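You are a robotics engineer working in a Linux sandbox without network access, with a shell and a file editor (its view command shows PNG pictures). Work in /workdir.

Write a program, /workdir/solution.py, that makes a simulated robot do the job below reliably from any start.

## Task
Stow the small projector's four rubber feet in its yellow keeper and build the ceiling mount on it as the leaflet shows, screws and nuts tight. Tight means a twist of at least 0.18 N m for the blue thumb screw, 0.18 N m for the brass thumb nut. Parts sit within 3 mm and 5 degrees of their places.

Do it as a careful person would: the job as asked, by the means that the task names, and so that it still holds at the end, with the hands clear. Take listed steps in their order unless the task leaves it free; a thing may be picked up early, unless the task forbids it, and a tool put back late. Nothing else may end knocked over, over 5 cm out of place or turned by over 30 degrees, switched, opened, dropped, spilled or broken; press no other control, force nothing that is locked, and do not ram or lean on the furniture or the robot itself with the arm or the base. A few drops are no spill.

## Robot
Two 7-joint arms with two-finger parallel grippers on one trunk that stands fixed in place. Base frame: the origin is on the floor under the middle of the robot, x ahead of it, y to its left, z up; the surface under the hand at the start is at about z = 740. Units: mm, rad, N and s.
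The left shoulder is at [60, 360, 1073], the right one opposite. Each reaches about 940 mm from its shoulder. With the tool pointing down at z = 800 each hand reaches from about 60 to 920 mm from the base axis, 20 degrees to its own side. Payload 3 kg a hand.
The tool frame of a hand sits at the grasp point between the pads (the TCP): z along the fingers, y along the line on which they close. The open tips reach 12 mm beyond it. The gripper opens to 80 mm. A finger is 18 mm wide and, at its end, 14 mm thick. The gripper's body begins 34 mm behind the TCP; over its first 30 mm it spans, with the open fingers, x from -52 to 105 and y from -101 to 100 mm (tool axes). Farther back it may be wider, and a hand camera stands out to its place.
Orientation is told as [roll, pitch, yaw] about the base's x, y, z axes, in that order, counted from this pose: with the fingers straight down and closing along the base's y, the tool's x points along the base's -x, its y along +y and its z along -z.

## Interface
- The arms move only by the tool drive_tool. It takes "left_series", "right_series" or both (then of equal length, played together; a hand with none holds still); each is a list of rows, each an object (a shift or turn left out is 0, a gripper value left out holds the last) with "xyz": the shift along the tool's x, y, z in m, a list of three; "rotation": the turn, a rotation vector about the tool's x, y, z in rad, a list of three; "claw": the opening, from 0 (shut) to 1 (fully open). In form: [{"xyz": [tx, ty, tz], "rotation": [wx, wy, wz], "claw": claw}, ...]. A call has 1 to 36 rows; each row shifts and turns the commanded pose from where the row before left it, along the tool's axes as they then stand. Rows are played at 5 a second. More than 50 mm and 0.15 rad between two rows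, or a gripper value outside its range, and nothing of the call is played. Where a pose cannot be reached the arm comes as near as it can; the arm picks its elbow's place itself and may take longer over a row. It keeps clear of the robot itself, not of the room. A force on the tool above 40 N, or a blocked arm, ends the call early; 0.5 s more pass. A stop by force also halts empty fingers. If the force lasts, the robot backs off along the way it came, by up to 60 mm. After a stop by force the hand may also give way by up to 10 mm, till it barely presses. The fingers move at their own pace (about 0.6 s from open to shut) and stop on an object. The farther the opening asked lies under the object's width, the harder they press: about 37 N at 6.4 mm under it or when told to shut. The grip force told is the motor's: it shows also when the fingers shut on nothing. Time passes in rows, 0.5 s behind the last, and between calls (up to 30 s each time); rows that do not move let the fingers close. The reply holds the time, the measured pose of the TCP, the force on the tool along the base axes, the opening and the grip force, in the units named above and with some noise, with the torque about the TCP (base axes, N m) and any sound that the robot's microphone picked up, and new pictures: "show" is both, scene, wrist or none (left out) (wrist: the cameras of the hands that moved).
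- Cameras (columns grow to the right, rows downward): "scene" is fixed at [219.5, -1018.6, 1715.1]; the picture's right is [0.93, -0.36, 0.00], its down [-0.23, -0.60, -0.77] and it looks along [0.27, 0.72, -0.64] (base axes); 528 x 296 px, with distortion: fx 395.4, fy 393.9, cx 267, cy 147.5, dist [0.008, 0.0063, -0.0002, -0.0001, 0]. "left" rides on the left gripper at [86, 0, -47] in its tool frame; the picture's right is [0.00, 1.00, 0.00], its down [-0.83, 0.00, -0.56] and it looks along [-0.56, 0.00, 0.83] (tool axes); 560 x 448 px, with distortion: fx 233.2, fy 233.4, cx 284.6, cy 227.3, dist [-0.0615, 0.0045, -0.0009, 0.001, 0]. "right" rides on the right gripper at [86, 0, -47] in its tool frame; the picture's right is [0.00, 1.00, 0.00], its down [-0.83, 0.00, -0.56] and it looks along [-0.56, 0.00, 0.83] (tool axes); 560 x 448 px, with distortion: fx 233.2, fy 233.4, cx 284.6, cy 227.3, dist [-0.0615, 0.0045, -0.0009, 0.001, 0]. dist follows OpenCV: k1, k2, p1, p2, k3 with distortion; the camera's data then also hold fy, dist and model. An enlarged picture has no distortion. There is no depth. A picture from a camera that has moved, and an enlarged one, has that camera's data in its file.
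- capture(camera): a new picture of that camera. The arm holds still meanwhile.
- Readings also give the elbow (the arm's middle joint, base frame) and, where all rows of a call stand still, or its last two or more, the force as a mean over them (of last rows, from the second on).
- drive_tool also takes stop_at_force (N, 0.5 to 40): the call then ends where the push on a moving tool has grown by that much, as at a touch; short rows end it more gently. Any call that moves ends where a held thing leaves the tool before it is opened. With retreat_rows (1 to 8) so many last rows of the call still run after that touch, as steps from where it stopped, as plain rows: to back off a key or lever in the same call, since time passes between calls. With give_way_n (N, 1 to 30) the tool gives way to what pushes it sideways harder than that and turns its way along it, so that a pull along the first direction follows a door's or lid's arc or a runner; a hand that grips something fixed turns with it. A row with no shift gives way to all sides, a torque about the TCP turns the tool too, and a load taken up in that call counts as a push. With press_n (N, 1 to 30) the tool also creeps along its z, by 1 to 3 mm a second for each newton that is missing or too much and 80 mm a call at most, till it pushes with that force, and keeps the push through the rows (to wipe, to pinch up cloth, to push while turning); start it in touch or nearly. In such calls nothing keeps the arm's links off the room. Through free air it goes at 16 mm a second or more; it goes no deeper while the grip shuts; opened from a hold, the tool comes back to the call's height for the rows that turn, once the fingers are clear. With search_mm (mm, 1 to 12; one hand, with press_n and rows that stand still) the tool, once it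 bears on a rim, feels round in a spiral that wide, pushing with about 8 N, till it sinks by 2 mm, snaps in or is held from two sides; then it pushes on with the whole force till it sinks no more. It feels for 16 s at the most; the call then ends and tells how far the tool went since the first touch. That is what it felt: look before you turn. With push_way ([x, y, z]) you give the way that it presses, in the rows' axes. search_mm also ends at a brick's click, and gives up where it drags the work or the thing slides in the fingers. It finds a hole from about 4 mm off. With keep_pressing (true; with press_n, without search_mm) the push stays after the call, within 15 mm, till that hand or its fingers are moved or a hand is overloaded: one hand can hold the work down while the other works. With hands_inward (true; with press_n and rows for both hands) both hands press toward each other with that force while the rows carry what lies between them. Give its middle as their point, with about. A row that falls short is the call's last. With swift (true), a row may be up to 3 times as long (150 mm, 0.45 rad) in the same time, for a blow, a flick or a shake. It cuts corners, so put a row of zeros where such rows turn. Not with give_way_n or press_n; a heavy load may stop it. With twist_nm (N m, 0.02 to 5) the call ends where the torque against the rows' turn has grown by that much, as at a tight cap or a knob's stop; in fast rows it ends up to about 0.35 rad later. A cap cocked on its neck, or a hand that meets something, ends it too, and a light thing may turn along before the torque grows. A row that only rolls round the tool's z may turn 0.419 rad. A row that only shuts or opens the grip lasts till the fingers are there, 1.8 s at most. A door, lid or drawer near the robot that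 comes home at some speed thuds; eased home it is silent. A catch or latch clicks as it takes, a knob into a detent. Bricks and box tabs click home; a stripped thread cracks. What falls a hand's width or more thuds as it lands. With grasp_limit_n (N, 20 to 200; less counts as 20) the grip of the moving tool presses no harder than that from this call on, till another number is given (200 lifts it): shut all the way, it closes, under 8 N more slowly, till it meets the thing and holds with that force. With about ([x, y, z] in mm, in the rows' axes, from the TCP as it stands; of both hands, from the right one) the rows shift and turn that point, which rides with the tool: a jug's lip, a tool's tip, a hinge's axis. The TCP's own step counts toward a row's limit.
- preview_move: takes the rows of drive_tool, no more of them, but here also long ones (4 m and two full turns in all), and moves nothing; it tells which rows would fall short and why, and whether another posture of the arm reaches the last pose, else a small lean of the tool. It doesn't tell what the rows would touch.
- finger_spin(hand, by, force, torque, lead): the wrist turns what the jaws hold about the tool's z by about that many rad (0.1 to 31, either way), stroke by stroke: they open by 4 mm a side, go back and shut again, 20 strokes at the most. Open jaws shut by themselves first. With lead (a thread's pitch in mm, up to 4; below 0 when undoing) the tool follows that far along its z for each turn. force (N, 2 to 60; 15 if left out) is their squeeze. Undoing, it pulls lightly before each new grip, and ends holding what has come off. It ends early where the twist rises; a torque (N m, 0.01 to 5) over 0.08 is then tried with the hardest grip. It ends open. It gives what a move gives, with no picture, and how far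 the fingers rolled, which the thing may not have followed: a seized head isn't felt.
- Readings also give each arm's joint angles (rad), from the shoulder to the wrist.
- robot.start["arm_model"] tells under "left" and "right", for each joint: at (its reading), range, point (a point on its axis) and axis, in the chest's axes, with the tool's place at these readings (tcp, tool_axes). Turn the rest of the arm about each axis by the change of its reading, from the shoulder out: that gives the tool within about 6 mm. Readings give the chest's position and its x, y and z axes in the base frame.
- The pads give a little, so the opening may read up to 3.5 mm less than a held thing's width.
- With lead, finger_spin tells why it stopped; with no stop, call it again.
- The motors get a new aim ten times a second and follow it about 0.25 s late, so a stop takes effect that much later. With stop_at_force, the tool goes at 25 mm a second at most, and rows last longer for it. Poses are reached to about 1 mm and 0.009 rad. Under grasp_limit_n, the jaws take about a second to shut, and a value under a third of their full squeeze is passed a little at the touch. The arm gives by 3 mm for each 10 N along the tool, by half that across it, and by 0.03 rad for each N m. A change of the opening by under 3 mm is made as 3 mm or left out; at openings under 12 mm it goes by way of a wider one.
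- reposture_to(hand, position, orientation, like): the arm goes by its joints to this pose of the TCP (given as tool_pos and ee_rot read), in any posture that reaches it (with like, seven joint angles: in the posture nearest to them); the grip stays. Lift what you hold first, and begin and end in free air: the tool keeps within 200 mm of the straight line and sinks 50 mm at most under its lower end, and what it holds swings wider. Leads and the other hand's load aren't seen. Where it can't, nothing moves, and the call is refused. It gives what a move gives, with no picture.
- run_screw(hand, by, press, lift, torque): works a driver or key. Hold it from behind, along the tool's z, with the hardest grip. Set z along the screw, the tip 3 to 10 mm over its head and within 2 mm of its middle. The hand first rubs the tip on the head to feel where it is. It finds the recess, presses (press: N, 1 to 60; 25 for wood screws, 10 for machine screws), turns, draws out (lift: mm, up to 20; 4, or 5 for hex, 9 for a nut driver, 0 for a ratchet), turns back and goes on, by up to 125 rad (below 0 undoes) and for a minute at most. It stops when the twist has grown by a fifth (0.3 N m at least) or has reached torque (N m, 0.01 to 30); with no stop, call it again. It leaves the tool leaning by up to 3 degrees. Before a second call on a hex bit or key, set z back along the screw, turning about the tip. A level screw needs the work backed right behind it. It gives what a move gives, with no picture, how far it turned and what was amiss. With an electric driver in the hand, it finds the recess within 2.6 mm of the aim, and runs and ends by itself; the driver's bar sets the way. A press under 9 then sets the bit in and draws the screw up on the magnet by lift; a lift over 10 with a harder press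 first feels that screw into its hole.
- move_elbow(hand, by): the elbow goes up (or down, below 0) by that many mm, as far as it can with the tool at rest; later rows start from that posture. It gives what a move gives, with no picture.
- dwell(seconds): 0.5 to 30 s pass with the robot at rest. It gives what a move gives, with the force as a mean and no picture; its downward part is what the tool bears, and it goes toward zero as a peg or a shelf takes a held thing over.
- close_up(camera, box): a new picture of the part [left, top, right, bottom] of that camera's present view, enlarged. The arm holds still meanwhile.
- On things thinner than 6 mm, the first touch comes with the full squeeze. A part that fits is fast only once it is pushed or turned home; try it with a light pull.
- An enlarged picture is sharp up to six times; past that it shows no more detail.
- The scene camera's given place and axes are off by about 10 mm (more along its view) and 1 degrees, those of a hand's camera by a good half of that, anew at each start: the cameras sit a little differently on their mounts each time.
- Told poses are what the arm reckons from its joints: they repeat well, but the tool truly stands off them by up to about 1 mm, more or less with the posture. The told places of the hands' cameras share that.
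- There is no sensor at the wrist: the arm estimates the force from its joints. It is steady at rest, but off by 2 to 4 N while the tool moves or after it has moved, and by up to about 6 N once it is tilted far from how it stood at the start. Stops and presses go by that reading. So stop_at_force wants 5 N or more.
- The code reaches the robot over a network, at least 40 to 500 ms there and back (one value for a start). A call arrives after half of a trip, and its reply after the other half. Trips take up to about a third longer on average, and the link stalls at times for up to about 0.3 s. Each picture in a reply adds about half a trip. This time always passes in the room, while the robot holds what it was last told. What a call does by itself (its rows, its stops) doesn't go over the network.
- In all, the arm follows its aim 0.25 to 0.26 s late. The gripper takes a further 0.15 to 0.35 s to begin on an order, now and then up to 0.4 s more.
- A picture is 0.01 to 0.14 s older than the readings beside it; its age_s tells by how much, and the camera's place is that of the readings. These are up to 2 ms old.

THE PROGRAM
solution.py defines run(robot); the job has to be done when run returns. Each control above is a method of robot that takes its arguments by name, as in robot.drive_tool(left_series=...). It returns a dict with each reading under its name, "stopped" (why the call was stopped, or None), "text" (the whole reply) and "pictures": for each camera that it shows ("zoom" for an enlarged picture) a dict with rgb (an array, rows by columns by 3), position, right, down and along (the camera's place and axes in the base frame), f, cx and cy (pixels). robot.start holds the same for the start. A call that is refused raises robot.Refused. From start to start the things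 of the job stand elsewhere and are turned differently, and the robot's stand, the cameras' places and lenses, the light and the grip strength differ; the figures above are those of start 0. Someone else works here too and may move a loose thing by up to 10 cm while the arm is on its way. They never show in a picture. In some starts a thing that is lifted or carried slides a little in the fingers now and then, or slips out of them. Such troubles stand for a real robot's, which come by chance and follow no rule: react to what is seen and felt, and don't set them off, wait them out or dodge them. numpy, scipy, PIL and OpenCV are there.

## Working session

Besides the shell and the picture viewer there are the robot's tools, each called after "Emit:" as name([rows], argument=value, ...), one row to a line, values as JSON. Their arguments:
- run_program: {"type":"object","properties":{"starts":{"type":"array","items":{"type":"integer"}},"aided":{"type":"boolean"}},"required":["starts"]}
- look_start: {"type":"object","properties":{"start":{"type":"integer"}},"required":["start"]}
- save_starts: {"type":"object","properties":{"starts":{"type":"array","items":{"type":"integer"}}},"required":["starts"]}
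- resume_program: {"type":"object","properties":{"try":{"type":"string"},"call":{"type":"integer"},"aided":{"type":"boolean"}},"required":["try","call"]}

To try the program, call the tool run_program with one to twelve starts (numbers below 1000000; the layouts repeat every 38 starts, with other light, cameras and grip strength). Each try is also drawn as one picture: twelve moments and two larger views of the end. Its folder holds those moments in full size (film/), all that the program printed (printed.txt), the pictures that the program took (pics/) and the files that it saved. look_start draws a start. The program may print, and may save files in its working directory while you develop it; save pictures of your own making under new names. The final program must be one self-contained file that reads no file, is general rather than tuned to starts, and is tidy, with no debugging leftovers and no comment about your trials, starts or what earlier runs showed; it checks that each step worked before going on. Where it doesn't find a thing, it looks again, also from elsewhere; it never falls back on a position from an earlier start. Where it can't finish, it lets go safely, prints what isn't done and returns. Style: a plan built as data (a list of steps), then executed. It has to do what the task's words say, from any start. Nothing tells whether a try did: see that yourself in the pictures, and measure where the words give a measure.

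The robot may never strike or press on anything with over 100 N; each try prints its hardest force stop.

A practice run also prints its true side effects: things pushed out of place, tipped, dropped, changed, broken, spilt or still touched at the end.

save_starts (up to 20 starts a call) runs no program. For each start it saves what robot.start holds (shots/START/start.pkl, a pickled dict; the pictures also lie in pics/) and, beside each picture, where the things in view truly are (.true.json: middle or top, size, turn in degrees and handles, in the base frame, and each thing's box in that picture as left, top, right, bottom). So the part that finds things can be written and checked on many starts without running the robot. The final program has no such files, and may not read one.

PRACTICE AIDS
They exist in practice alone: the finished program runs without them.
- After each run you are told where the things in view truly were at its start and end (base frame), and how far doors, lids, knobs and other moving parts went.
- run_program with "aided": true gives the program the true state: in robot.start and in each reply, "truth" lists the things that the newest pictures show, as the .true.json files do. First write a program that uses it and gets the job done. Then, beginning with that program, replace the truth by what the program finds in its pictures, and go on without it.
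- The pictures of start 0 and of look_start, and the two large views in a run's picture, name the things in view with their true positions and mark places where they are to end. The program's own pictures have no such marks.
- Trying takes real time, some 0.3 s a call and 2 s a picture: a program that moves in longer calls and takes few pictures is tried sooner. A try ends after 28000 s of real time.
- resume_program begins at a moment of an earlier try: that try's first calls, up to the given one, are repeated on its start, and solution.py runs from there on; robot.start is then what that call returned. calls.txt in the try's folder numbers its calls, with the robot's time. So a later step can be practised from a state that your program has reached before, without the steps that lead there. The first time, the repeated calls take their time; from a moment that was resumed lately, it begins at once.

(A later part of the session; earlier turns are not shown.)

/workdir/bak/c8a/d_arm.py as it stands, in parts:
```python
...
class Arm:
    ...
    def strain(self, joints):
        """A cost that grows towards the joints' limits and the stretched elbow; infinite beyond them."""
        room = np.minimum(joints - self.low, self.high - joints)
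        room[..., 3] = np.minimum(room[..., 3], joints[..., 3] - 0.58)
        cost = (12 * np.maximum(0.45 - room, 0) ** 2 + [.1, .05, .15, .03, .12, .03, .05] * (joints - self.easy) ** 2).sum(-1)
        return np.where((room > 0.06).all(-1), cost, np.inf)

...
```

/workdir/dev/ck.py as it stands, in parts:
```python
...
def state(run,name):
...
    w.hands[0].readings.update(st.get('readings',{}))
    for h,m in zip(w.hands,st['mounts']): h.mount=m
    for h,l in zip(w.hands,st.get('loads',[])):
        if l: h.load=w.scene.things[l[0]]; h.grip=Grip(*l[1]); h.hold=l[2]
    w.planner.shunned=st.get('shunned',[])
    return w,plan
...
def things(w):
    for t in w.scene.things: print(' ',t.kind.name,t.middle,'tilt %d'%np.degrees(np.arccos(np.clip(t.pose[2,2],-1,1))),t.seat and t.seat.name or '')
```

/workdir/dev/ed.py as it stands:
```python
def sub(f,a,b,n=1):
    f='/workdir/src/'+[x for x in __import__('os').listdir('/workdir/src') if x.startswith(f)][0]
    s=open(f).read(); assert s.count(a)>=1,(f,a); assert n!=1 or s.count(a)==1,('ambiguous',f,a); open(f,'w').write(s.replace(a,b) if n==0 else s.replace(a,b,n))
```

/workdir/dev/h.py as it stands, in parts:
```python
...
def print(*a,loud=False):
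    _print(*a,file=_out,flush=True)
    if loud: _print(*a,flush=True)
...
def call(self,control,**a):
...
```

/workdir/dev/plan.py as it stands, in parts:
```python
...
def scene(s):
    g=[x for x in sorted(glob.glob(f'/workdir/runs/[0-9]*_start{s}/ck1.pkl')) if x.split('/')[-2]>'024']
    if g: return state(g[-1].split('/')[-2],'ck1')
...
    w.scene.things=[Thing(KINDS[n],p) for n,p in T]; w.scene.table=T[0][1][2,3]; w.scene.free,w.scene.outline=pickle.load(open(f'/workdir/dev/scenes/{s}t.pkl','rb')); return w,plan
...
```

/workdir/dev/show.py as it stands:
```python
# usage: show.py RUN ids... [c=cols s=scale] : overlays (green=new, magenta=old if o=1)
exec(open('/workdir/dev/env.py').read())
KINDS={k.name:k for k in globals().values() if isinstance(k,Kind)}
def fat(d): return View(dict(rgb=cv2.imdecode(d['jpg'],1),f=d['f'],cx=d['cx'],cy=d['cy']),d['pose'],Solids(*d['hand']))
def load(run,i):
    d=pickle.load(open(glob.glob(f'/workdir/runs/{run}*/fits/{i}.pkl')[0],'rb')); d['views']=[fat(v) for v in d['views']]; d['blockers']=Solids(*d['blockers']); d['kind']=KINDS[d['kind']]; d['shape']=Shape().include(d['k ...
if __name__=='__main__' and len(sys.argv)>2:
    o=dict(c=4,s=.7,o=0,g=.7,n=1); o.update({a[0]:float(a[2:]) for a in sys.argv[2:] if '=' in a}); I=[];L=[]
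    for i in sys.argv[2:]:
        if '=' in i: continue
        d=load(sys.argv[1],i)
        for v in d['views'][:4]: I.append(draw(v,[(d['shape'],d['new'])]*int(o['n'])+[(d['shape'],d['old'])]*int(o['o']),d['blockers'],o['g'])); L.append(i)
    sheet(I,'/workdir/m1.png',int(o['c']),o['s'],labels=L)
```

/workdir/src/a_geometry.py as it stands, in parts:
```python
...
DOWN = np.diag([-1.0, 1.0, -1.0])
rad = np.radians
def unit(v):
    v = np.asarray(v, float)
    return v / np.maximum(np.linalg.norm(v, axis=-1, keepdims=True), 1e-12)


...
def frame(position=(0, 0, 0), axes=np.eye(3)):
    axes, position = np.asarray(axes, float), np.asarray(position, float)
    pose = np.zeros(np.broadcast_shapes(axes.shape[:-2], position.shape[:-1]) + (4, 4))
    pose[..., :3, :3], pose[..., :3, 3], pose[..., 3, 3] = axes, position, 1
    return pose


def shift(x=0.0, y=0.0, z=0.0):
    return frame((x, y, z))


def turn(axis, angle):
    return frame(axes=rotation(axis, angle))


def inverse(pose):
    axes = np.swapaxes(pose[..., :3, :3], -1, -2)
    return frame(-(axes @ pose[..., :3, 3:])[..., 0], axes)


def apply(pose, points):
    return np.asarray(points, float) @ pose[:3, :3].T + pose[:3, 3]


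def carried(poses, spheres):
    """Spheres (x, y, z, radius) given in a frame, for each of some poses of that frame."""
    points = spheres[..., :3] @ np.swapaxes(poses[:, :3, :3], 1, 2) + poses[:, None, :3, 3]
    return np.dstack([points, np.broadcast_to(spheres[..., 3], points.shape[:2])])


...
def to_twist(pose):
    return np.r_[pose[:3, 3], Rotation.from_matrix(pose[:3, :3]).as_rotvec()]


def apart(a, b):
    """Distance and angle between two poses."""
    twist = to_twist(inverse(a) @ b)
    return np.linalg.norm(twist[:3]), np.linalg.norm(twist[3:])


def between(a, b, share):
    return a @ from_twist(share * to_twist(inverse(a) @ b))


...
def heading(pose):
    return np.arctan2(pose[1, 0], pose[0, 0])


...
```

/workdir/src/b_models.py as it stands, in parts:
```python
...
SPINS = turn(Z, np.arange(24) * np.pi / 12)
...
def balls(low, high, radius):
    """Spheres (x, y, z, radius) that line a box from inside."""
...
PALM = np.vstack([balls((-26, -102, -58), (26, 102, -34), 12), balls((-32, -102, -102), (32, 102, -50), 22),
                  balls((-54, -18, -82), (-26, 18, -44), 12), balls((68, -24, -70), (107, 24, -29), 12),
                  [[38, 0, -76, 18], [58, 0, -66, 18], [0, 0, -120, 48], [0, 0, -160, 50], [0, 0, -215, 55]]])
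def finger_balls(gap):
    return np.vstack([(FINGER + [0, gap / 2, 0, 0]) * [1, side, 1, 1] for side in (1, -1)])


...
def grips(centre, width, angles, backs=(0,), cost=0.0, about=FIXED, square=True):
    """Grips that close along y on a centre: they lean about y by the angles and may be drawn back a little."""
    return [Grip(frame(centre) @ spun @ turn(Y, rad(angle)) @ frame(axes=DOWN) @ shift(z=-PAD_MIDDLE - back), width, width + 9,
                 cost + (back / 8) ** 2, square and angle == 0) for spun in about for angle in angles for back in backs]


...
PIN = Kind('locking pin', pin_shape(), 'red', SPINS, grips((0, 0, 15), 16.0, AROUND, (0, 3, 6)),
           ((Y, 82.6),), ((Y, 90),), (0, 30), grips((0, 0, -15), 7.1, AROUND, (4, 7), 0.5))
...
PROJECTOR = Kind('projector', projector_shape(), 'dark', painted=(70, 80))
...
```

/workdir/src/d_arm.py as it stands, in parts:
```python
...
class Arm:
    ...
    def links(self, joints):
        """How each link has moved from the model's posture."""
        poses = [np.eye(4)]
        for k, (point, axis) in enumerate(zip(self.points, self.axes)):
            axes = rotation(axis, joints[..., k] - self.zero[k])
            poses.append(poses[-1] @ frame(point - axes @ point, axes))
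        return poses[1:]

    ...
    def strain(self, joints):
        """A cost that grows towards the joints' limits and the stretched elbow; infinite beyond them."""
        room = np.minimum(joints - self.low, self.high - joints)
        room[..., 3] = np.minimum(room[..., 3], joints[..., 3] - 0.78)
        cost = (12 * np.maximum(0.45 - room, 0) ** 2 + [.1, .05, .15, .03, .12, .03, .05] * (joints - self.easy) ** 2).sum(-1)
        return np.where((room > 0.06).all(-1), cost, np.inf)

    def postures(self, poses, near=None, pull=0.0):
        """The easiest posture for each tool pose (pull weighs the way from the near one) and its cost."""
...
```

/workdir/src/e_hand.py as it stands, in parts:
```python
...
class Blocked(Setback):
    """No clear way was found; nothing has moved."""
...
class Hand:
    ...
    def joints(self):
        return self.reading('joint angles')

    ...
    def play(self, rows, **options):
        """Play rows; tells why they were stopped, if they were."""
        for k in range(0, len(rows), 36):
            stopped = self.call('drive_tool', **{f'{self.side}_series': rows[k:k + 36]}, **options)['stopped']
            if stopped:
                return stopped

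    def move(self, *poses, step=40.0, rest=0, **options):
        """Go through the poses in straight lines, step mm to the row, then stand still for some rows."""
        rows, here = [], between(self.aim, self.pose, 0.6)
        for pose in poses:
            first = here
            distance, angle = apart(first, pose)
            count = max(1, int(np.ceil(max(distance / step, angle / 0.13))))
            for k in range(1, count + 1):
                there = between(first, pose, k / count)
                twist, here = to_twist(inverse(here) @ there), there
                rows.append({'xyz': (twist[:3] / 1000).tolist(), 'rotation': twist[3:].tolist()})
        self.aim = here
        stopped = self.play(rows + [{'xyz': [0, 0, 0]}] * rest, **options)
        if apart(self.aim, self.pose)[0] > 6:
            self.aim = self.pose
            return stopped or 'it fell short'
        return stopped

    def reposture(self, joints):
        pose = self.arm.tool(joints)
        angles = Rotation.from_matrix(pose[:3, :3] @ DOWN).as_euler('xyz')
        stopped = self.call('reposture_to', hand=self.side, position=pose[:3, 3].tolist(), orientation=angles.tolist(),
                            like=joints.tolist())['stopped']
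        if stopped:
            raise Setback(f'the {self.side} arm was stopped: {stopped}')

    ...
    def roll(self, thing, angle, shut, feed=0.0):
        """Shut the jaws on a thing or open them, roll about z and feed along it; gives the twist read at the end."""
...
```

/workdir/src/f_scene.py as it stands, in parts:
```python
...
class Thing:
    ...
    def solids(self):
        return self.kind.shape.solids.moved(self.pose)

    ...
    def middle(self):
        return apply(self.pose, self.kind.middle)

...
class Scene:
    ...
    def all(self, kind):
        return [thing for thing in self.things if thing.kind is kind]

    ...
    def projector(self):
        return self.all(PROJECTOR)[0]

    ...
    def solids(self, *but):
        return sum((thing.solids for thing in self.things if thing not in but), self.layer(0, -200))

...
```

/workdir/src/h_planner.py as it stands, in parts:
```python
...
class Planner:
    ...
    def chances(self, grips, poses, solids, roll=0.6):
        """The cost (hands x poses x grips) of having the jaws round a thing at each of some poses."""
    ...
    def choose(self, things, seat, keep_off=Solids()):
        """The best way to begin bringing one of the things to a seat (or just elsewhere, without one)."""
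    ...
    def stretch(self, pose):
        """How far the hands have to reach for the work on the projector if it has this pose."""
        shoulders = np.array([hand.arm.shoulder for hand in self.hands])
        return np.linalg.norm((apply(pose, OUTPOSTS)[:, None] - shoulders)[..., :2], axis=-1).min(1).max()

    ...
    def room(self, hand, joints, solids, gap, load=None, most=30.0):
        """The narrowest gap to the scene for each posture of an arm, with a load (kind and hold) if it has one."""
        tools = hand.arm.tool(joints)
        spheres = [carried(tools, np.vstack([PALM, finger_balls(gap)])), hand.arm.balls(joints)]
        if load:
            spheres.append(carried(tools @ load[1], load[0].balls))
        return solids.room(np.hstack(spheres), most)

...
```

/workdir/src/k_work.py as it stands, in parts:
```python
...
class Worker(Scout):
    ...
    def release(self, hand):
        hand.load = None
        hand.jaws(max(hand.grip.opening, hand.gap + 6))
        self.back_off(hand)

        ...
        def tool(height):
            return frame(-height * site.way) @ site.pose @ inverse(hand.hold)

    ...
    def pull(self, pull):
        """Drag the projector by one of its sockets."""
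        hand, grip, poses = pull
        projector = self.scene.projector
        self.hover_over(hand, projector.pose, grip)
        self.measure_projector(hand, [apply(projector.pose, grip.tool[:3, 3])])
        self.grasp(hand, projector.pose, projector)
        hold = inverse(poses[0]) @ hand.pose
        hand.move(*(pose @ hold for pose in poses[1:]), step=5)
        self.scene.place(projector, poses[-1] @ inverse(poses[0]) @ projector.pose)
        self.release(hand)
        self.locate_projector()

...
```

View /workdir/m1.png

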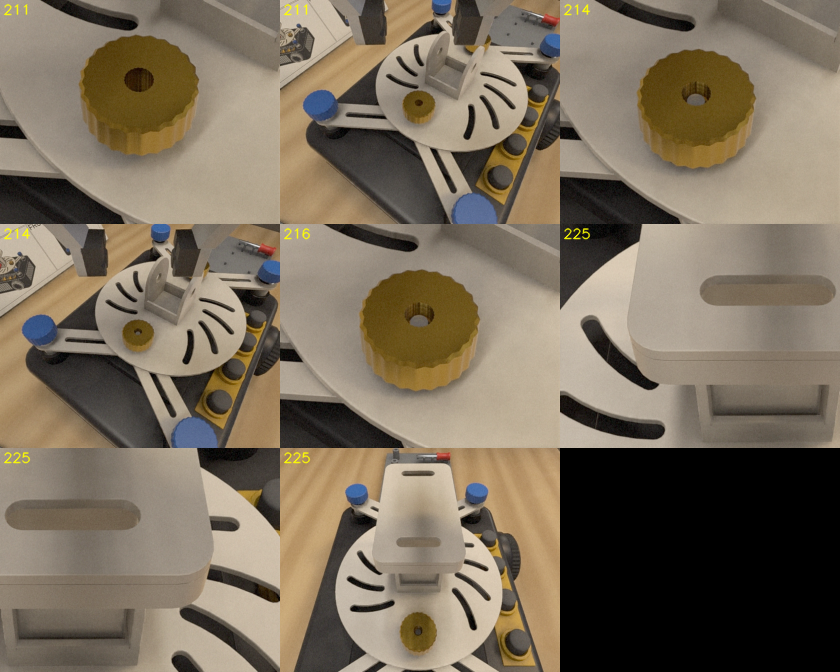

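```bash
cd /workdir
cat dev/ed.py; cat dev/sim.py; cat dev/plan.py | head -40; cat > dev/t.py <<'E'
exec(open('/workdir/dev/ed.py').read())
sub('e','''    def move(self, *poses, step=40.0, rest=0, **options):
        """Go through the poses in straight lines, step mm to the row, then stand still for some rows."""
        rows, here = [], between(self.aim, self.pose, 0.6)
        for pose in poses:''','''    def steer(self, poses, step=40.0, rest=0, **options):
        """Lead the aim through the poses in straight lines, step mm to the row, then stand still for some rows."""
        rows, here = [], self.aim
        for pose in poses:''')
sub('e','''        stopped = self.play(rows + [{'xyz': [0, 0, 0]}] * rest, **options)
        if apart(self.aim, self.pose)[0] > 6:
            self.aim = self.pose
            return stopped or 'it fell short'
        return stopped

    def reposture(self, joints):
        pose = self.arm.tool(joints)
        angles = Rotation.from_matrix(pose[:3, :3] @ DOWN).as_euler('xyz')
        stopped = self.call('reposture_to', hand=self.side, position=pose[:3, 3].tolist(), orientation=angles.tolist(),
                            like=joints.tolist())['stopped']
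        if stopped:
''','''        return self.play(rows + [{'xyz': [0, 0, 0]}] * rest, **options)

    def move(self, *poses, **options):
        """Go through the poses; tells why the hand has not arrived, if it hasn't."""
        self.aim = between(self.aim, self.pose, 0.6)
        stopped = self.steer(poses, **options)
        if apart(self.aim, self.pose)[0] > 6:
            self.steer([self.pose], step=4, rest=1)
            return stopped or 'it fell short'
        return stopped

    def drag(self, poses):
        """Pull something heavy through the poses. The arm lags, so it aims beyond the last one and then eases off."""
        if not self.steer(poses, step=5, rest=2):
            self.steer([frame(poses[-1][:3, 3] - self.pose[:3, 3]) @ poses[-1]], step=4, rest=2)
        self.steer([self.pose], step=4, rest=2)

    def reposture(self, joints):
        """Go to a posture by the joints; the last bit to a nearly stretched one has to be driven in a line."""
        pose = self.arm.tool(joints)
        if joints[3] < 0.86:
            inward = unit(self.arm.shoulder - apply(self.arm.links(joints)[3], self.arm.wrist))
            found, cost = self.arm.postures(frame([15 * inward]) @ pose, joints, 2.0)
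            if not np.isfinite(cost[0]):
                raise Blocked(f'the {self.side} arm cannot stretch so far')
            self.reposture(found[0])
            stopped = self.move(pose, step=8, rest=1)
        else:
            angles = Rotation.from_matrix(pose[:3, :3] @ DOWN).as_euler('xyz')
            stopped = self.call('reposture_to', hand=self.side, position=pose[:3, 3].tolist(), orientation=angles.tolist(),
                                like=joints.tolist())['stopped']
        if stopped:
''')
sub('d','joints[..., 3] - 0.78)','joints[..., 3] - 0.58)')
sub('k','''        hand.move(*(pose @ hold for pose in poses[1:]), step=5)
''','''        hand.drag([pose @ hold for pose in poses[1:]])
''')
E
python dev/t.py
```

```text
def sub(f,a,b,n=1):
    f='/workdir/src/'+[x for x in __import__('os').listdir('/workdir/src') if x.startswith(f)][0]
    s=open(f).read(); assert s.count(a)>=1,(f,a); assert n!=1 or s.count(a)==1,('ambiguous',f,a); open(f,'w').write(s.replace(a,b) if n==0 else s.replace(a,b,n))
# offline: run the executor with perfect skills; prints the moves chosen per layout
exec(open('/workdir/dev/plan.py').read())
def keep(w):
    sc=w.scene; pickle.dump(dict(table=sc.table,free=sc.free,outline=sc.outline,things=[(t.kind.name,t.pose,t.seat and t.seat.name,t.fast+2*t.aligned) for t in sc.things]),open('/workdir/dev/stuck%d.pkl'%w.n,'wb'))
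def simulate(w,plan,verbose=False):
    out=[]; sc=w.scene
    def perform(m,seat=None):
        if isinstance(m,Pull):
            out.append('PULL(%s %.0fmm %.0fdeg)'%(m.hand.side[0],*np.multiply(apart(m.poses[0],m.poses[-1]),[1,57.3]))); sc.place(sc.projector,m.poses[-1]); return
        m.thing.pose=m.site.pose
        L=[int(np.degrees(np.arccos(np.clip(-(p@m.grip.tool)[2,2],-1,1)))) for p in (m.source,m.site.pose)]
        if m.final: m.thing.seat=seat
        out.append('%s%s%s'%(m.thing.kind.name.split()[-1][:2],'' if m.final else '>stop'+'!'*m.grip.spare,'' if max(L)<25 else '%d/%d'%tuple(L)))
    def fasten(step,access,means):
        t=sc.anchor(step.seat)
        try: access(t); t.aligned=True; t.fast=step.action!='align'
        except Blocked: perform(w.way_out([t],access))
    w.perform,w.work_on,w.search=perform,fasten,lambda *a:None; w.finished={plan[0],plan[-1]}
    t=time.time()
    for step in plan:
        for i in range(10):
            if w.is_done(step): break
            w.tries[step]+=1
            try:
                if getattr(w,step.action)(step): w.finished.add(step)
            except Setback as e: keep(w); return out+['FAIL %s %s: %s'%(step.action,step.seat and step.seat.name,e)],time.time()-t
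        else: return out+['LOOP %s'%(step.seat and step.seat.name)],time.time()-t
    return out,time.time()-t
if __name__=='__main__' and len(sys.argv)>1:
  for s in map(int,sys.argv[1:]):
    w,plan=scene(s); w.n=s; miss={k.name:w.scene.missing(k) for k in STOCK if w.scene.missing(k)}; s0=w.planner.stretch(w.scene.projector.pose)
    o,t=simulate(w,plan); print(s,'stretch %.0f'%s0,miss or '','%.0fs'%t,*o,flush=True)
# offline planner test with perfect execution
exec(open('/workdir/dev/ck.py').read())
def scene(s):
    g=[x for x in sorted(glob.glob(f'/workdir/runs/[0-9]*_start{s}/ck1.pkl')) if x.split('/')[-2]>'024']
    if g: return state(g[-1].split('/')[-2],'ck1')
    plan=build_plan(); w=Worker(Fake(s),SEATS(plan)); T=pickle.load(open(f'/workdir/dev/scenes/{s}.pkl','rb'))
    w.scene.things=[Thing(KINDS[n],p) for n,p in T]; w.scene.table=T[0][1][2,3]; w.scene.free,w.scene.outline=pickle.load(open(f'/workdir/dev/scenes/{s}t.pkl','rb')); return w,plan
def topmap(w,size=.45,extra=()):
    im=np.full((int(800*size),int(1240*size),3),255,np.uint8); px=lambda p:np.round(np.c_[(620-p[:,1])*size,(1050-p[:,0])*size]).astype(np.int32)
    cv2.polylines(im,[px(w.scene.outline)],True,(150,150,150))
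    col=dict(white=(0,160,0),dark=(0,0,0),blue=(255,0,0),yellow=(0,170,220),red=(0,0,255),grey=(130,130,130))
    for t in w.scene.things:
        for h in t.solids.hulls(): cv2.polylines(im,[cv2.convexHull(px(h))],True,col[t.kind.colour])
    for h in extra: cv2.polylines(im,[cv2.convexHull(px(h))],True,(255,0,255))
    for y in(360,-360): cv2.circle(im,tuple(px(np.array([[60,y]]))[0].tolist()),int(795*size),(200,200,255))
    return im
def grid(ims,cols,out='/workdir/m1.png'):
    while len(ims)%cols: ims.append(ims[0]*0+255)
    cv2.imwrite(out,np.vstack([np.hstack(ims[i:i+cols]) for i in range(0,len(ims),cols)]))
def stuck(s):
    w,plan=scene(s); rebuild(w.scene,pickle.load(open(f'/workdir/dev/stuck{s}.pkl','rb')),plan); return w,plan
def label(im,t): cv2.putText(im,str(t),(5,18),0,.6,(0,0,0),2); return im
```

```bash
cd /workdir && cat > dev/t.py <<'E'
exec(open('/workdir/dev/ed.py').read())
sub('d','''        cost = (12 * np.maximum(0.45 - room, 0) ** 2 + [.1, .05, .15, .03, .12, .03, .05] * (joints - self.easy) ** 2).sum(-1)
''','''        cost = (np.maximum(0.45 - room, 0) ** 2 @ [12, 12, 12, 30, 12, 12, 12]
                + (joints - self.easy) ** 2 @ [0.1, 0.05, 0.15, 0.03, 0.12, 0.03, 0.05])
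''')
E
python dev/t.py; python - <<'E'
import json,glob
print(json.load(open(glob.glob('/workdir/shots/1/pics/*scene*.true.json')[0])) if 0 else open(glob.glob('/workdir/shots/1/pics/*scene*.true.json')[0]).read()[:700])
E
cat > dev/t.py <<'E'
exec(open('/workdir/dev/plan.py').read())
w,plan=scene(1); print(w.scene.projector.pose[:3,3],np.degrees(heading(w.scene.projector.pose)))
w,plan=scene(0); print(w.scene.projector.pose[:3,3],np.degrees(heading(w.scene.projector.pose)))
print([t for t in json.load(open(glob.glob('/workdir/shots/0/pics/*scene*.true.json')[0])) if 0] if 0 else '')
E
python dev/t.py
```

```text
{"time_s": 0.0, "things": [{"name": "small projector", "centre": [627.0, 5.0, 787.0], "size": [260.0, 231.0, 94.0], "yaw": -90.0, "tilt": 0, "foot_top_z": [740.0, 834.0], "box": [208, 120, 319, 209]}, {"name": "rubber foot", "centre": [565.0, 104.0, 838.0], "size": [17.0, 16.0, 17.0], "yaw": -90.0, "tilt": 0, "foot_top_z": [829.0, 846.0], "box": [265, 169, 271, 177]}, {"name": "rubber foot", "centre": [709.0, 105.0, 838.0], "size": [17.0, 16.0, 17.0], "yaw": -90.0, "tilt": 0, "foot_top_z": [829.0, 846.0], "box": [217, 152, 224, 159]}, {"name": "rubber foot", "centre": [566.0, -96.0, 838.0], "size": [17.0, 16.0, 17.0], "yaw": -90.0, "tilt": 0, "foot_top_z": [829.0, 846.0], "box": [301, 130, 3
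[637.67   4.26 739.44] -89.67526884631164
[672.31   4.44 739.82] -179.34761836996722
```

```bash
cd /workdir && cat > dev/t.py <<'E'
exec(open('/workdir/dev/plan.py').read())
import json
w,plan=scene(1); sc=w.scene; pl=w.planner; seats=w.seats
for s in range(38):
    T=json.load(open(glob.glob(f'/workdir/shots/{s}/pics/*scene*.true.json')[0]))['things']; p=[t for t in T if t['name']=='small projector'][0]
    P=shift(*p['centre'][:2],740)@turn(Z,rad(p['yaw']))@shift(y=10.5); sc.things=[Thing(PROJECTOR,P)]; sc.table=740; out={}
    for seat in seats:
        site=sc.site(seat); c=pl.chances(seat.kind.grips,site.pose@seat.kind.turns,sc.solids()); key=seat.kind.name.split()[-1]
        t=Thing(seat.kind,site.pose); t.seat=seat; sc.things.append(t); out[key]=max(out.get(key,0),c.min())
        if seat.tight:
            g=[g for g in seat.kind.grips if g.square]; c=pl.chances(g,frame(site.pose[:3,3])@SPINS,sc.solids(t)); r=3*bool(seat.pitch); c=np.max([np.roll(c,k,1) for k in range(-r,r+1)],0); out[key+'T']=max(out.get(key+'T',0),c.min())
    print(s,p['centre'][:2],p['yaw'],'stretch %.0f'%pl.stretch(P),' '.join('%s %.1f'%kv for kv in out.items() if kv[1]>2.5))
E
python dev/t.py
```

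```text
0 [672.0, 15.0] -179.0 stretch 772 
1 [627.0, 5.0] -90.0 stretch 701 
2 [668.0, 21.0] -94.0 stretch 739 
3 [603.0, 91.0] -94.0 stretch 708 
4 [655.0, 113.0] -178.0 stretch 770 
5 [672.0, 145.0] 2.0 stretch 765 
6 [633.0, 39.0] -89.0 stretch 722 
7 [709.0, -22.0] -88.0 stretch 780 
8 [639.0, 80.0] -90.0 stretch 744 
9 [669.0, 89.0] -86.0 stretch 783 
10 [545.0, 29.0] -2.0 stretch 667 
11 [726.0, 89.0] -16.0 stretch 827 screwT inf
12 [781.0, 17.0] -178.0 stretch 876 footT inf screwT inf nut 3.9 nutT inf
13 [677.0, 127.0] -88.0 stretch 777 
14 [689.0, 80.0] -90.0 stretch 788 
15 [635.0, 124.0] -180.0 stretch 747 
16 [456.0, 114.0] 178.0 stretch 595 
17 [657.0, -1.0] -92.0 stretch 732 
18 [710.0, -39.0] 4.0 stretch 806 screwT inf
19 [658.0, -10.0] -89.0 stretch 730 
20 [776.0, -40.0] 180.0 stretch 884 footT inf screwT inf nutT inf
21 [698.0, 83.0] 94.0 stretch 836 pin 6.1
22 [639.0, 30.0] -90.0 stretch 722 
23 [497.0, 110.0] -4.0 stretch 621 
24 [585.0, 167.0] 92.0 stretch 705 
25 [662.0, 17.0] -6.0 stretch 760 
26 [693.0, 97.0] -92.0 stretch 795 
27 [687.0, 69.0] -2.0 stretch 808 screwT inf
28 [689.0, 30.0] -90.0 stretch 768 
29 [600.0, 138.0] -95.0 stretch 696 
30 [624.0, -23.0] -84.0 stretch 701 
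31 [687.0, -22.0] -87.0 stretch 757 
32 [736.0, 123.0] -90.0 stretch 830 screwT inf
33 [639.0, -20.0] -90.0 stretch 718 
34 [750.0, -16.0] 6.0 stretch 848 footT 3.3 screwT inf nutT inf
35 [677.0, 39.0] -92.0 stretch 756 
36 [639.0, 30.0] -90.0 stretch 722 
37 [683.0, -8.0] -91.0 stretch 757 
```

```bash
cd /workdir && cat dev/ck.py; cat > dev/t.py <<'E'
exec(open('/workdir/dev/plan.py').read())
w,plan=state('031_start1','ck30'); sc=w.scene; pl=w.planner; seat=w.seats[-1]; pin=sc.all(PIN)[0]
print([(t.kind.name,t.middle.round(),bool(t.seat)) for t in sc.things if not t.seat])
site=sc.site(seat); S=sc.solids(pin); G=PIN.grips
c1=pl.chances(G,site.pose@PIN.turns,S); c0=pl.chances(G,pin.pose@PIN.turns,S)
for g,gr in enumerate(G):
    if np.isfinite(c1[:,:,g]).any(): print(g,'lean',np.degrees(np.arccos(-gr.tool[2,2])).round(),c0[:,:,g].min(1),c1[:,:,g].min(1))
t=time.time(); m=pl.choose([pin],seat); print(m.hand.side,m.final,time.time()-t)
E
python dev/t.py
```

```text
SEATS=lambda plan:[s.seat for s in plan if s.action=='place']
# offline worker from a run's checkpoint: w,plan=state('016_start0','ck6')
exec(open('/workdir/dev/show.py').read().split("if __name__")[0])
class Fake:
    class Refused(Exception): pass
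    def __init__(s,n): s.start=pickle.load(open(f'/workdir/shots/{n%38}/start.pkl','rb'))
def rebuild(sc,st,plan):
    sc.table,sc.free,sc.outline=st['table'],st['free'],st['outline']; sc.things=[]
    if sc.free.shape[1]==2: sc.free=np.c_[sc.free,np.full(len(sc.free),45)]
    for n,p,s,f in st['things']:
        t=Thing(KINDS[n],p); t.seat=next((x.seat for x in plan if x.seat and x.seat.name==s),None); t.fast=bool(f&1); t.aligned=f>1; sc.things.append(t)
def state(run,name):
    d=glob.glob(f'/workdir/runs/{run}*')[0]; st=pickle.load(open(f'{d}/{name}.pkl','rb')); plan=build_plan(); w=Worker(Fake(int(d.split('start')[-1])),SEATS(plan)); rebuild(w.scene,st,plan)
    w.hands[0].readings.update(st.get('readings',{}))
    for h,m in zip(w.hands,st['mounts']): h.mount=m
    for h,l in zip(w.hands,st.get('loads',[])):
        if l: h.load=w.scene.things[l[0]]; h.grip=Grip(*l[1]); h.hold=l[2]
    w.planner.shunned=st.get('shunned',[])
    return w,plan
def finds(run,i):
    d=glob.glob(f'/workdir/runs/{run}*')[0]; f=pickle.load(open(f'{d}/finds/{i}.pkl','rb')); V=[]
    for x in pickle.load(open(f'{d}/finds/v{f["views"]}.pkl','rb')): v=fat(x); v.wood=x['wood']; V.append(v)
    sc=Scene(740); rebuild(sc,f['scene'],build_plan()); return KINDS[f['kind']],f['count'],V,sc,f['region'],f['found']
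def things(w):
    for t in w.scene.things: print(' ',t.kind.name,t.middle,'tilt %d'%np.degrees(np.arccos(np.clip(t.pose[2,2],-1,1))),t.seat and t.seat.name or '')
[('projector', array([625.,   5., 787.]), False), ('leaflet', array([969.,  17., 872.]), False), ('screw tray', array([ 636., -286.,  755.]), False), ('arm tray', array([615., 257., 752.]), False), ('post stand', array([826., 225., 749.]), False), ('locking pin', array([ 601., -338.,  762.]), False)]
17 lean 60.0 [2.1  1.38] [2.16 2.62]Traceback (most recent call last):
  File "/workdir/dev/t.py", line 8, in <module>
    t=time.time(); m=pl.choose([pin],seat); print(m.hand.side,m.final,time.time()-t)
                     ~~~~~~~~~^^^^^^^^^^^^
  File "/workdir/src/h_planner.py", line 101, in choose
    raise Blocked(f'no way is found to move the {things[0].kind.name}')
Blocked: no way is found to move the locking pin
```

```bash
cd /workdir && cat > dev/t.py <<'E'
exec(open('/workdir/dev/plan.py').read())
w,plan=state('031_start1','ck30'); sc=w.scene; pl=w.planner; seat=w.seats[-1]; pin=sc.all(PIN)[0]
site=sc.site(seat); S=sc.solids(pin); P=inverse(sc.projector.pose)
for a in range(-90,91,10):
  row=''
  for z,b in ((15,0),(15,6),(20,0),(20,4),(23,4)):
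    g=grips((0,0,z),16,[a],[b])[0]; T=site.pose@PIN.turns@g.tool; T=T[np.abs(T[:,2,1])<.1]; T=T[T[:,2,2].argmin()] if a else T[T[:,2,0].argmax()]
    r=[S.room(carried(T[None],s),30)[0] for s in (PALM,finger_balls(g.opening))]; c=[h.arm.postures(T[None]) for h in w.hands]; ar=[S.room(h.arm.balls(q),30)[0] for h,(q,_) in zip(w.hands,c)]
    row+=' | %5.1f %4.1f'%tuple(r)
  print(a,'lean %.0f'%np.degrees(np.arccos(-T[2,2])),'cam',(P@T)[:3,0].round(1),row,'| ik',[round(float(x[1][0]),1) for x in c],np.round(ar))
E
python dev/t.py
```

```text
-90 lean 0 cam [ 0. -1.  0.]  | -11.3  6.2 | -17.3  5.5 | -11.3 11.2 | -12.7  9.6 |  -9.7 11.4 | ik [0.1, 0.1] [30. 30.]
-80 lean 10 cam [ 0.  -1.   0.2]  |  -8.9  5.4 |  -7.9  6.4 |  -4.4 10.4 |  -5.1 11.1 |  -8.1 14.1 | ik [0.1, 0.1] [30. 30.]
-70 lean 20 cam [ 0.  -0.9  0.3]  |  -3.9  4.7 |   1.6  6.8 |  -4.0  9.7 |  -0.3 11.1 |  -0.3 14.1 | ik [0.2, 0.4] [30. 30.]
-60 lean 30 cam [ 0.  -0.9  0.5]  |   5.3  4.3 |  10.5  7.3 |   5.3  9.3 |   8.8 11.3 |   8.8 14.3 | ik [inf, inf] [30. 30.]
-50 lean 40 cam [ 0.  -0.8  0.6]  |  12.3  4.0 |  16.9  7.9 |  12.3  9.0 |  15.4 11.6 |  15.4 14.6 | ik [inf, inf] [30. 30.]
-40 lean 50 cam [ 0.  -0.6  0.8]  |  16.7  4.0 |  20.5  8.6 |  16.7  9.0 |  19.3 12.1 |  19.3 15.1 | ik [inf, inf] [30. 30.]
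-30 lean 60 cam [ 0.  -0.5  0.9]  |  12.0  4.3 |  15.5  9.5 |  12.5  9.3 |  15.3 12.7 |  16.2 15.7 | ik [inf, inf] [30. 30.]
-20 lean 70 cam [ 0.  -0.3  0.9]  |   3.3  4.7 |   6.6 10.3 |   4.5  9.7 |   7.3 13.5 |   8.8 16.5 | ik [inf, inf] [30. 30.]
-10 lean 80 cam [ 0.  -0.2  1. ]  |  -5.4  5.4 |  -1.7 11.3 |  -3.0 10.4 |   0.2 14.3 |   2.5 17.3 | ik [inf, inf] [30. 30.]
0 lean 90 cam [-0.  0.  1.]  | -11.0  6.2 |  -6.1 12.2 |  -6.9 11.2 |  -3.4 15.2 |  -0.7 16.5 | ik [inf, inf] [30. 30.]
10 lean 80 cam [-0.   0.2 -1. ]  | -23.4  5.4 | -20.1 11.3 | -21.0 10.4 | -17.0 14.3 | -14.0 17.3 | ik [inf, inf] [30. 30.]
20 lean 70 cam [-0.   0.3 -0.9]  | -10.7  4.7 |  -7.4 10.3 |  -9.2  9.7 |  -5.2 13.5 |  -2.4 16.5 | ik [inf, inf] [30. 30.]
30 lean 60 cam [-0.   0.5 -0.9]  |   2.4  4.3 |   8.0  9.5 |   6.5  9.3 |  10.3 12.7 |  12.5 15.7 | ik [inf, inf] [30. 30.]
40 lean 50 cam [-0.   0.6 -0.8]  |  16.4  4.0 |  22.1  8.6 |  20.5  9.0 |  23.4 12.1 |  23.9 15.1 | ik [inf, inf] [30. 30.]
50 lean 40 cam [-0.   0.8 -0.6]  |   6.3  4.0 |  12.3  7.9 |  10.5  9.0 |  14.3 11.6 |  16.8 14.6 | ik [inf, inf] [30. 30.]
60 lean 30 cam [-0.   0.9 -0.5]  |  -1.3  4.3 |   4.7  7.3 |   1.2  9.3 |   5.2 11.3 |   6.9 14.3 | ik [inf, inf] [30. 30.]
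70 lean 20 cam [-0.   0.9 -0.3]  |  -4.3  4.7 |   1.3  6.8 |  -4.3  9.7 |  -0.6 11.1 |  -0.3 14.1 | ik [0.3, 0.5] [30. 30.]
80 lean 10 cam [-0.   1.  -0.2]  |  -8.9  5.4 |  -7.9  6.4 |  -8.0 10.4 |  -4.1 11.1 |  -4.1 14.1 | ik [0.2, 0.2] [30. 30.]
90 lean 0 cam [-0.  1. -0.]  | -13.7  6.2 | -17.3  5.5 | -13.7 11.2 | -12.7  9.6 |  -9.7 11.4 | ik [0.2, 0.2] [30. 30.]
```

```bash
cd /workdir && cat > dev/t.py <<'E'
exec(open('/workdir/dev/plan.py').read())
w,plan=state('031_start1','ck30'); sc=w.scene; pl=w.planner; seat=w.seats[-1]; pin=sc.all(PIN)[0]
A=w.hands[0].arm; print(A.low,A.high,A.zero); print(A.points,A.axes); print(w.hands[1].arm.low,w.hands[1].arm.high)
site=sc.site(seat)
from scipy.optimize import least_squares
for a in (-70,-60,-50,-40,-30,30,40,50,60,70):
    g=grips((0,0,20),16,[a],[4])[0]; T=site.pose@PIN.turns@g.tool; T=T[np.abs(T[:,2,1])<.1]; T=T[T[:,2,2].argmin()]
    best=[]
    for h in w.hands:
        A=h.arm; rng=np.random.default_rng(0); R=[]
        for i in range(25):
            f=lambda q:np.r_[to_twist(inverse(T)@A.tool(q))*[1,1,1,300,300,300],0.05*(q-A.easy)]
            r=least_squares(f,rng.uniform(A.low+.07,A.high-.07),bounds=(A.low+.061,A.high-.061),max_nfev=60); R.append((np.linalg.norm(r.fun[:6]).round(1),float(A.strain(r.x)),r.x))
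        b=min(R,key=lambda x:x[:2]); print(a,h.side,b[0],'%.1f'%b[1],b[2],'analytic',A.postures(T[None])[1])
E
python dev/t.py
```

```text
[-2.86 -1.73 -2.86  0.1  -2.86 -0.58 -3.65] [2.86 1.73 2.86 3.04 2.86 3.12 2.08] [ 0.36 -0.01  0.09  2.03  0.    1.13  0.45]
[[  59.86  360.12 1072.8 ]
 [  59.86  360.12 1072.8 ]
 [  55.96  361.62 1388.8 ]
 [ 130.17  325.55 1389.9 ]
 [ 474.24  158.79 1300.3 ]
 [ 474.24  158.79 1300.3 ]
 [ 553.45  120.42 1193.3 ]] [[ 0.    0.   -1.  ]
 [ 0.35  0.94  0.  ]
 [ 0.01 -0.   -1.  ]
 [ 0.44  0.9   0.  ]
 [-0.81  0.39  0.43]
 [ 0.44  0.9   0.  ]
 [-0.    0.    1.  ]]
[-2.86 -1.73 -2.86  0.1  -2.86 -0.58 -3.65] [2.86 1.73 2.86 3.04 2.86 3.12 2.08]
-70 left 0.0 0.1 [0.46 0.96 0.02 1.03 0.14 1.47 0.45] analytic [0.14]
-70 right 0.0 0.2 [ 0.38  1.    0.21  0.97 -0.01  1.49  0.51] analytic [0.25]
-60 left 5.5 inf [0.38 1.28 0.26 0.47 0.   1.86 0.52] analytic [inf]
-60 right 9.9 inf [ 0.39  1.28  0.26  0.47 -0.    1.85  0.52] analytic [inf]
-50 left 33.2 inf [0.33 1.3  0.35 0.47 0.   1.95 0.54] analytic [inf]
-50 right 37.5 inf [ 0.34  1.3   0.35  0.47 -0.    1.94  0.55] analytic [inf]
-40 left 60.1 inf [0.28 1.33 0.44 0.47 0.   2.04 0.58] analytic [inf]
-40 right 64.3 inf [ 0.29  1.33  0.45  0.47 -0.    2.03  0.59] analytic [inf]
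-30 left 85.5 inf [0.23 1.37 0.56 0.47 0.   2.12 0.64] analytic [inf]
-30 right 89.7 inf [0.24 1.37 0.56 0.47 0.   2.11 0.65] analytic [inf]
30 left 85.6 inf [ 0.23  1.37  0.56  0.47  0.    2.12 -2.5 ] analytic [inf]
30 right 89.7 inf [ 0.24  1.37  0.57  0.47 -0.    2.11 -2.49] analytic [inf]
40 left 60.1 inf [ 0.28  1.33  0.45  0.47  0.    2.04 -2.56] analytic [inf]
40 right 64.3 inf [ 0.29  1.33  0.45  0.47 -0.    2.03 -2.55] analytic [inf]
50 left 33.3 inf [ 0.33  1.3   0.35  0.47  0.    1.95 -2.6 ] analytic [inf]
50 right 37.5 inf [ 0.34  1.3   0.36  0.47 -0.    1.94 -2.59] analytic [inf]
60 left 5.6 inf [ 0.38  1.28  0.26  0.47 -0.    1.86 -2.63] analytic [inf]
60 right 9.8 inf [-2.77 -1.29 -2.8   0.47 -0.07  1.85 -2.61] analytic [inf]
70 left 0.0 0.2 [ 0.39  0.96  0.14  1.03  0.05  1.46 -2.66] analytic [0.23]
70 right 0.0 0.3 [ 0.44  0.99  0.08  0.97  0.09  1.49 -2.67] analytic [0.33]
```

```bash
cd /workdir && sed -n 80,224p src/g_search.py
```

```text
        restful = (np.abs(poses[:, 2, None, :3] - np.array(kind.rests)[:, 2, :3]).max(-1) < 0.25).any(1)
        kept = []
        for k in np.argsort(-scores - 0.1 * restful):
            if scores[k] > scores.max() - 0.2 and all(twist_between(kind, poses[k], pose) > 0.4 for pose, _ in kept):
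                kept.append((poses[k], scores[k]))
        return kept

    def erase(self, solids):
        low, high = solids.bounds()
        box = tuple(slice(a, b + 1) for a, b in zip(self.cells(low.min(0) - 12), self.cells(high.max(0) + 12)))
        index = np.argwhere(self.inner[box] > 0.3) + [part.start for part in box]
        self.inner[tuple(index[solids.distance(self.low + self.CELL * index) < 10].T)] = 0.3


def twist_between(kind, a, b):
    """The angle between two poses of a kind, leaving out its symmetries."""
    if kind.round:
        return angle_between(a[:3, 2], b[:3, 2])
    return np.arccos(np.clip((np.einsum('ij,kij->k', a[:3, :3], (b @ kind.turns)[:, :3, :3]).max() - 1) / 2, -1, 1))


def measure(kind, poses, views, blockers, random):
    """The best fit of a kind's edges, begun from each of some rough poses at one place."""
    points = apply(poses[0], kind.balls[:, :3])
    worth = [(view.inside(view.project(points)) & ((blockers + view.hand).hits(view.eye, points) > 0.97)).mean()
             * view.scale(points.mean(0)) if view.inside(view.project(points)).any() else 0 for view in views]
    views = [views[k] for k in np.argsort(worth)[::-1][:4 if kind.round else 7] if worth[k] > 0]
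    spread = np.array([5, 5, 5, 0.15, 0.15, 0.15] if kind.grips else [8, 8, 0.5, 0.003, 0.003, 0.1])
    reach = 2.5 + kind.radius / 30

    fits = []
    for k in range(len(poses) + 24):
        pose = poses[k] if k < len(poses) else fits[k % 3 % len(fits)].pose
        if k >= len(poses):
            centre = apply(pose, kind.inner.mean(0))
            pose = frame(centre) @ from_twist(random.normal(size=6) * spread * 1.3) @ frame(-centre) @ pose
        fits = sorted(fits + [fit(kind.shape, pose, views, spread, blockers, 2.5 * reach, reach, 0.4)], key=evidence)[::-1]
        if k >= min(2, len(poses) - 1) and not min(0.015 * k, 0.4) < fits[0].support < 0.7:
            break
    sides = [np.eye(4)] + [frame(kind.inner.mean(0)) @ turn(X, np.pi) @ frame(-kind.inner.mean(0))] * kind.round
    if kind is FOOT:  # both its ends look alike
        sides = [max(sides, key=lambda side: (fits[0].pose @ side)[2, 2])]
    return max((fit(kind.shape, fits[0].pose @ side, views, spread, blockers, 0.0, 1.8, 0.4) for side in sides), key=evidence)


def by_colour(kind, count, views, scene, region, random):
    """Yields rough poses of a kind for each of so many places that have its colour, the likeliest first."""
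    top = 125 + 1.2 * kind.radius if any(thing.seat for thing in scene.things) else 130 if kind in (LEAFLET, POST) else 55
    low, high = (np.r_[corner, scene.table + height] for corner, height in zip(region, (-3, top)))
    volume = Volume(views, kind.colour, low, high, scene.things)
    for _ in range(count):
        guesses = volume.guesses(kind, scene, random)
        if not guesses or guesses[0][1] < 0.1:
            return
        volume.erase(kind.shape.solids.moved(guesses[0][0]))
        yield [pose for pose, _ in guesses[:30]]


def by_outline(kind, count, views, scene):
    """The same for places on the projector's deck, where a dark thing shows by its edges alone."""
    solids, sky = PROJECTOR.shape.solids, 2e4 * Z
    spots = np.mgrid[-124:125:2.0, -99:100:2.0, 0:1].reshape(3, -1).T
    spots[:, 2] = sky[2] * (1 - np.concatenate([solids.hits(sky, part, 0.0) for part in np.array_split(spots, 12)]))
    spots = np.vstack([spots[spots[:, 2] > DECK - 1], [(x, y, RING_FLOOR + out) for x, y in RINGS for out in (0, 3)]])
    spots = apply(scene.projector.pose, spots)
    spots = spots[scene.solids(scene.projector).distance(spots + 8 * Z) > 7]
    attitudes = [kind.rests[0]] + [spun @ kind.rests[1] for spun in SPINS[:12]]
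    sums, counts = np.zeros((len(attitudes), len(spots))), np.full(len(spots), 1.0)
    for view in views:
        seen = np.flatnonzero(view.inside(view.project(spots + 8 * Z), 15))
        seen = seen[view.hand.hits(view.eye, spots[seen]) > 1]
        if len(seen):
            middle, coloured = spots[seen].mean(0), view.share_at(kind.colour, spots[seen] + 4 * Z)
            counts[seen] += 1
            for scores, attitude in zip(sums, attitudes):
                points, tangents = view.edges(kind.shape, frame(middle) @ attitude, Solids(), 30)
                points = apply(attitude, points)
                normals = view.normals(points + middle, tangents @ attitude[:3, :3].T)[1]
                if len(points):
                    step_up = view.contrast(view.project(points[:, None] + spots[seen]), normals, 2.5)
                    scores[seen] += (step_up / (step_up + 0.12)).mean(0) * (0.3 + 0.7 * coloured)
    sums /= counts
    for _ in range(count):
        near = np.linalg.norm(spots - spots[sums.max(0).argmax()], axis=1) < 12
        yield [frame(spots[near][sums[k, near].argmax()]) @ attitudes[k] for k in np.argsort(-sums[:, near].max(1))[:4]]
        sums[:, near] = 0


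def credit(thing, views, scene):
    """How far a find is to be believed, going by what it lies on or in."""
    kind, solids = thing.kind, scene.solids()
    if not kind.grips:
        return 1.0
    points = apply(thing.pose, kind.balls[:, :3])
    lowest = points[points[:, 2] < points[:, 2].min() + 2].mean(0)
    doubts = [(0.7, lowest[2] < scene.table - 3.5), (0.7, kind.round and solids.distance(points).min() > 4),
              (0.5, any(big.solids.distance(thing.middle[None])[0] < 1.5 for big in [scene.projector] + scene.all(LEAFLET)))]
    if kind is FOOT:  # shadows, the keeper's rings and the print on the label can pass for one
        inner = apply(thing.pose, kind.inner)
        shares = [view.share_at(kind.colour, inner).mean() for view in views if view.inside(view.project(inner)).all()]
        inner = apply(inverse(scene.projector.pose), inner)
        buried = (PROJECTOR.shape.solids.distance(inner) < -0.5) & (KEEPER.shape.solids.distance(inner) > 0)
        doubts += [(0.5, np.median(shares or [0]) < 0.25), (0.5, solids.distance([lowest - 3 * Z])[0] > 1.5),
                   (0.6, buried.mean() > 0.1), (0.8, LABEL.distance(inner).min() < 0)]
    return np.prod([factor for factor, applies in doubts if applies])


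def find(kind, count, views, scene, region, random):
    """Look for so many more things of a kind in a region (two corners); gives each find with its merit, best first."""
    found = []
    for poses in chain(by_colour(kind, count + 6, views, scene, region, random),
                       by_outline(kind, count + 8, views, scene) if kind is FOOT else []):
        if kind is not FOOT and sum(merit > kind.proof for merit, _ in found) >= count:
            break
        best = measure(kind, poses, views, scene.solids(), random)
        thing = Thing(kind, best.pose)
        merit = best.support * best.count / (best.count + 0.1 * len(kind.shape.edges)) * credit(thing, views, scene)
        twins = [entry for entry in found if np.mean(entry[1].solids.distance(apply(thing.pose, kind.inner)) < 2) > 0.3]
        if all(merit > other for other, _ in twins):
            found = [entry for entry in found if entry not in twins] + [(merit, thing)]
    return sorted(found, key=lambda entry: -entry[0])


def find_projector(views, scene, random):
    """The projector's rough pose, going by its yellow keeper and its dark deck."""
    low, high = (np.r_[corner, scene.table + height] for corner, height in zip(REGION, (65, 100)))
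    guesses = Volume(views, KEEPER.colour, low, high, []).guesses(KEEPER, scene, random)
    if not guesses or guesses[0][1] < 0.2:
        raise Setback('the projector is not to be found')
    both = guesses[0][0] @ frame(KEEPER.middle) @ HALVES @ frame(-KEEPER.middle)
    return both[Volume(views, PROJECTOR.colour, low, high, []).score(PROJECTOR, both).argmax()]


def map_table(views, scene):
    """Note where the table shows bare, and its outline."""
    low, high = (np.r_[corner, scene.table + side * Volume.CELL] for corner, side in zip(REGION, (-0.5, 1.6)))
    bare = (Volume(views, 'wood', low, high, []).inner[..., 1] > 0.45).astype(np.uint8)
    bare = cv2.morphologyEx(cv2.medianBlur(bare, 5), cv2.MORPH_OPEN, np.ones((5, 5)))
    _, labels, sizes, _ = cv2.connectedComponentsWithStats(bare)
    wood = np.argwhere(labels == 1 + sizes[1:, cv2.CC_STAT_AREA].argmax())
    scene.outline = low[:2] + Volume.CELL * cv2.convexHull(wood)[:, 0]
    radii = Volume.CELL * cv2.distanceTransform(bare, cv2.DIST_L2, 5)[::6, ::6]
    scene.free = np.c_[low[:2] + Volume.CELL * 6 * np.argwhere(radii > 20), radii[radii > 20]]
```

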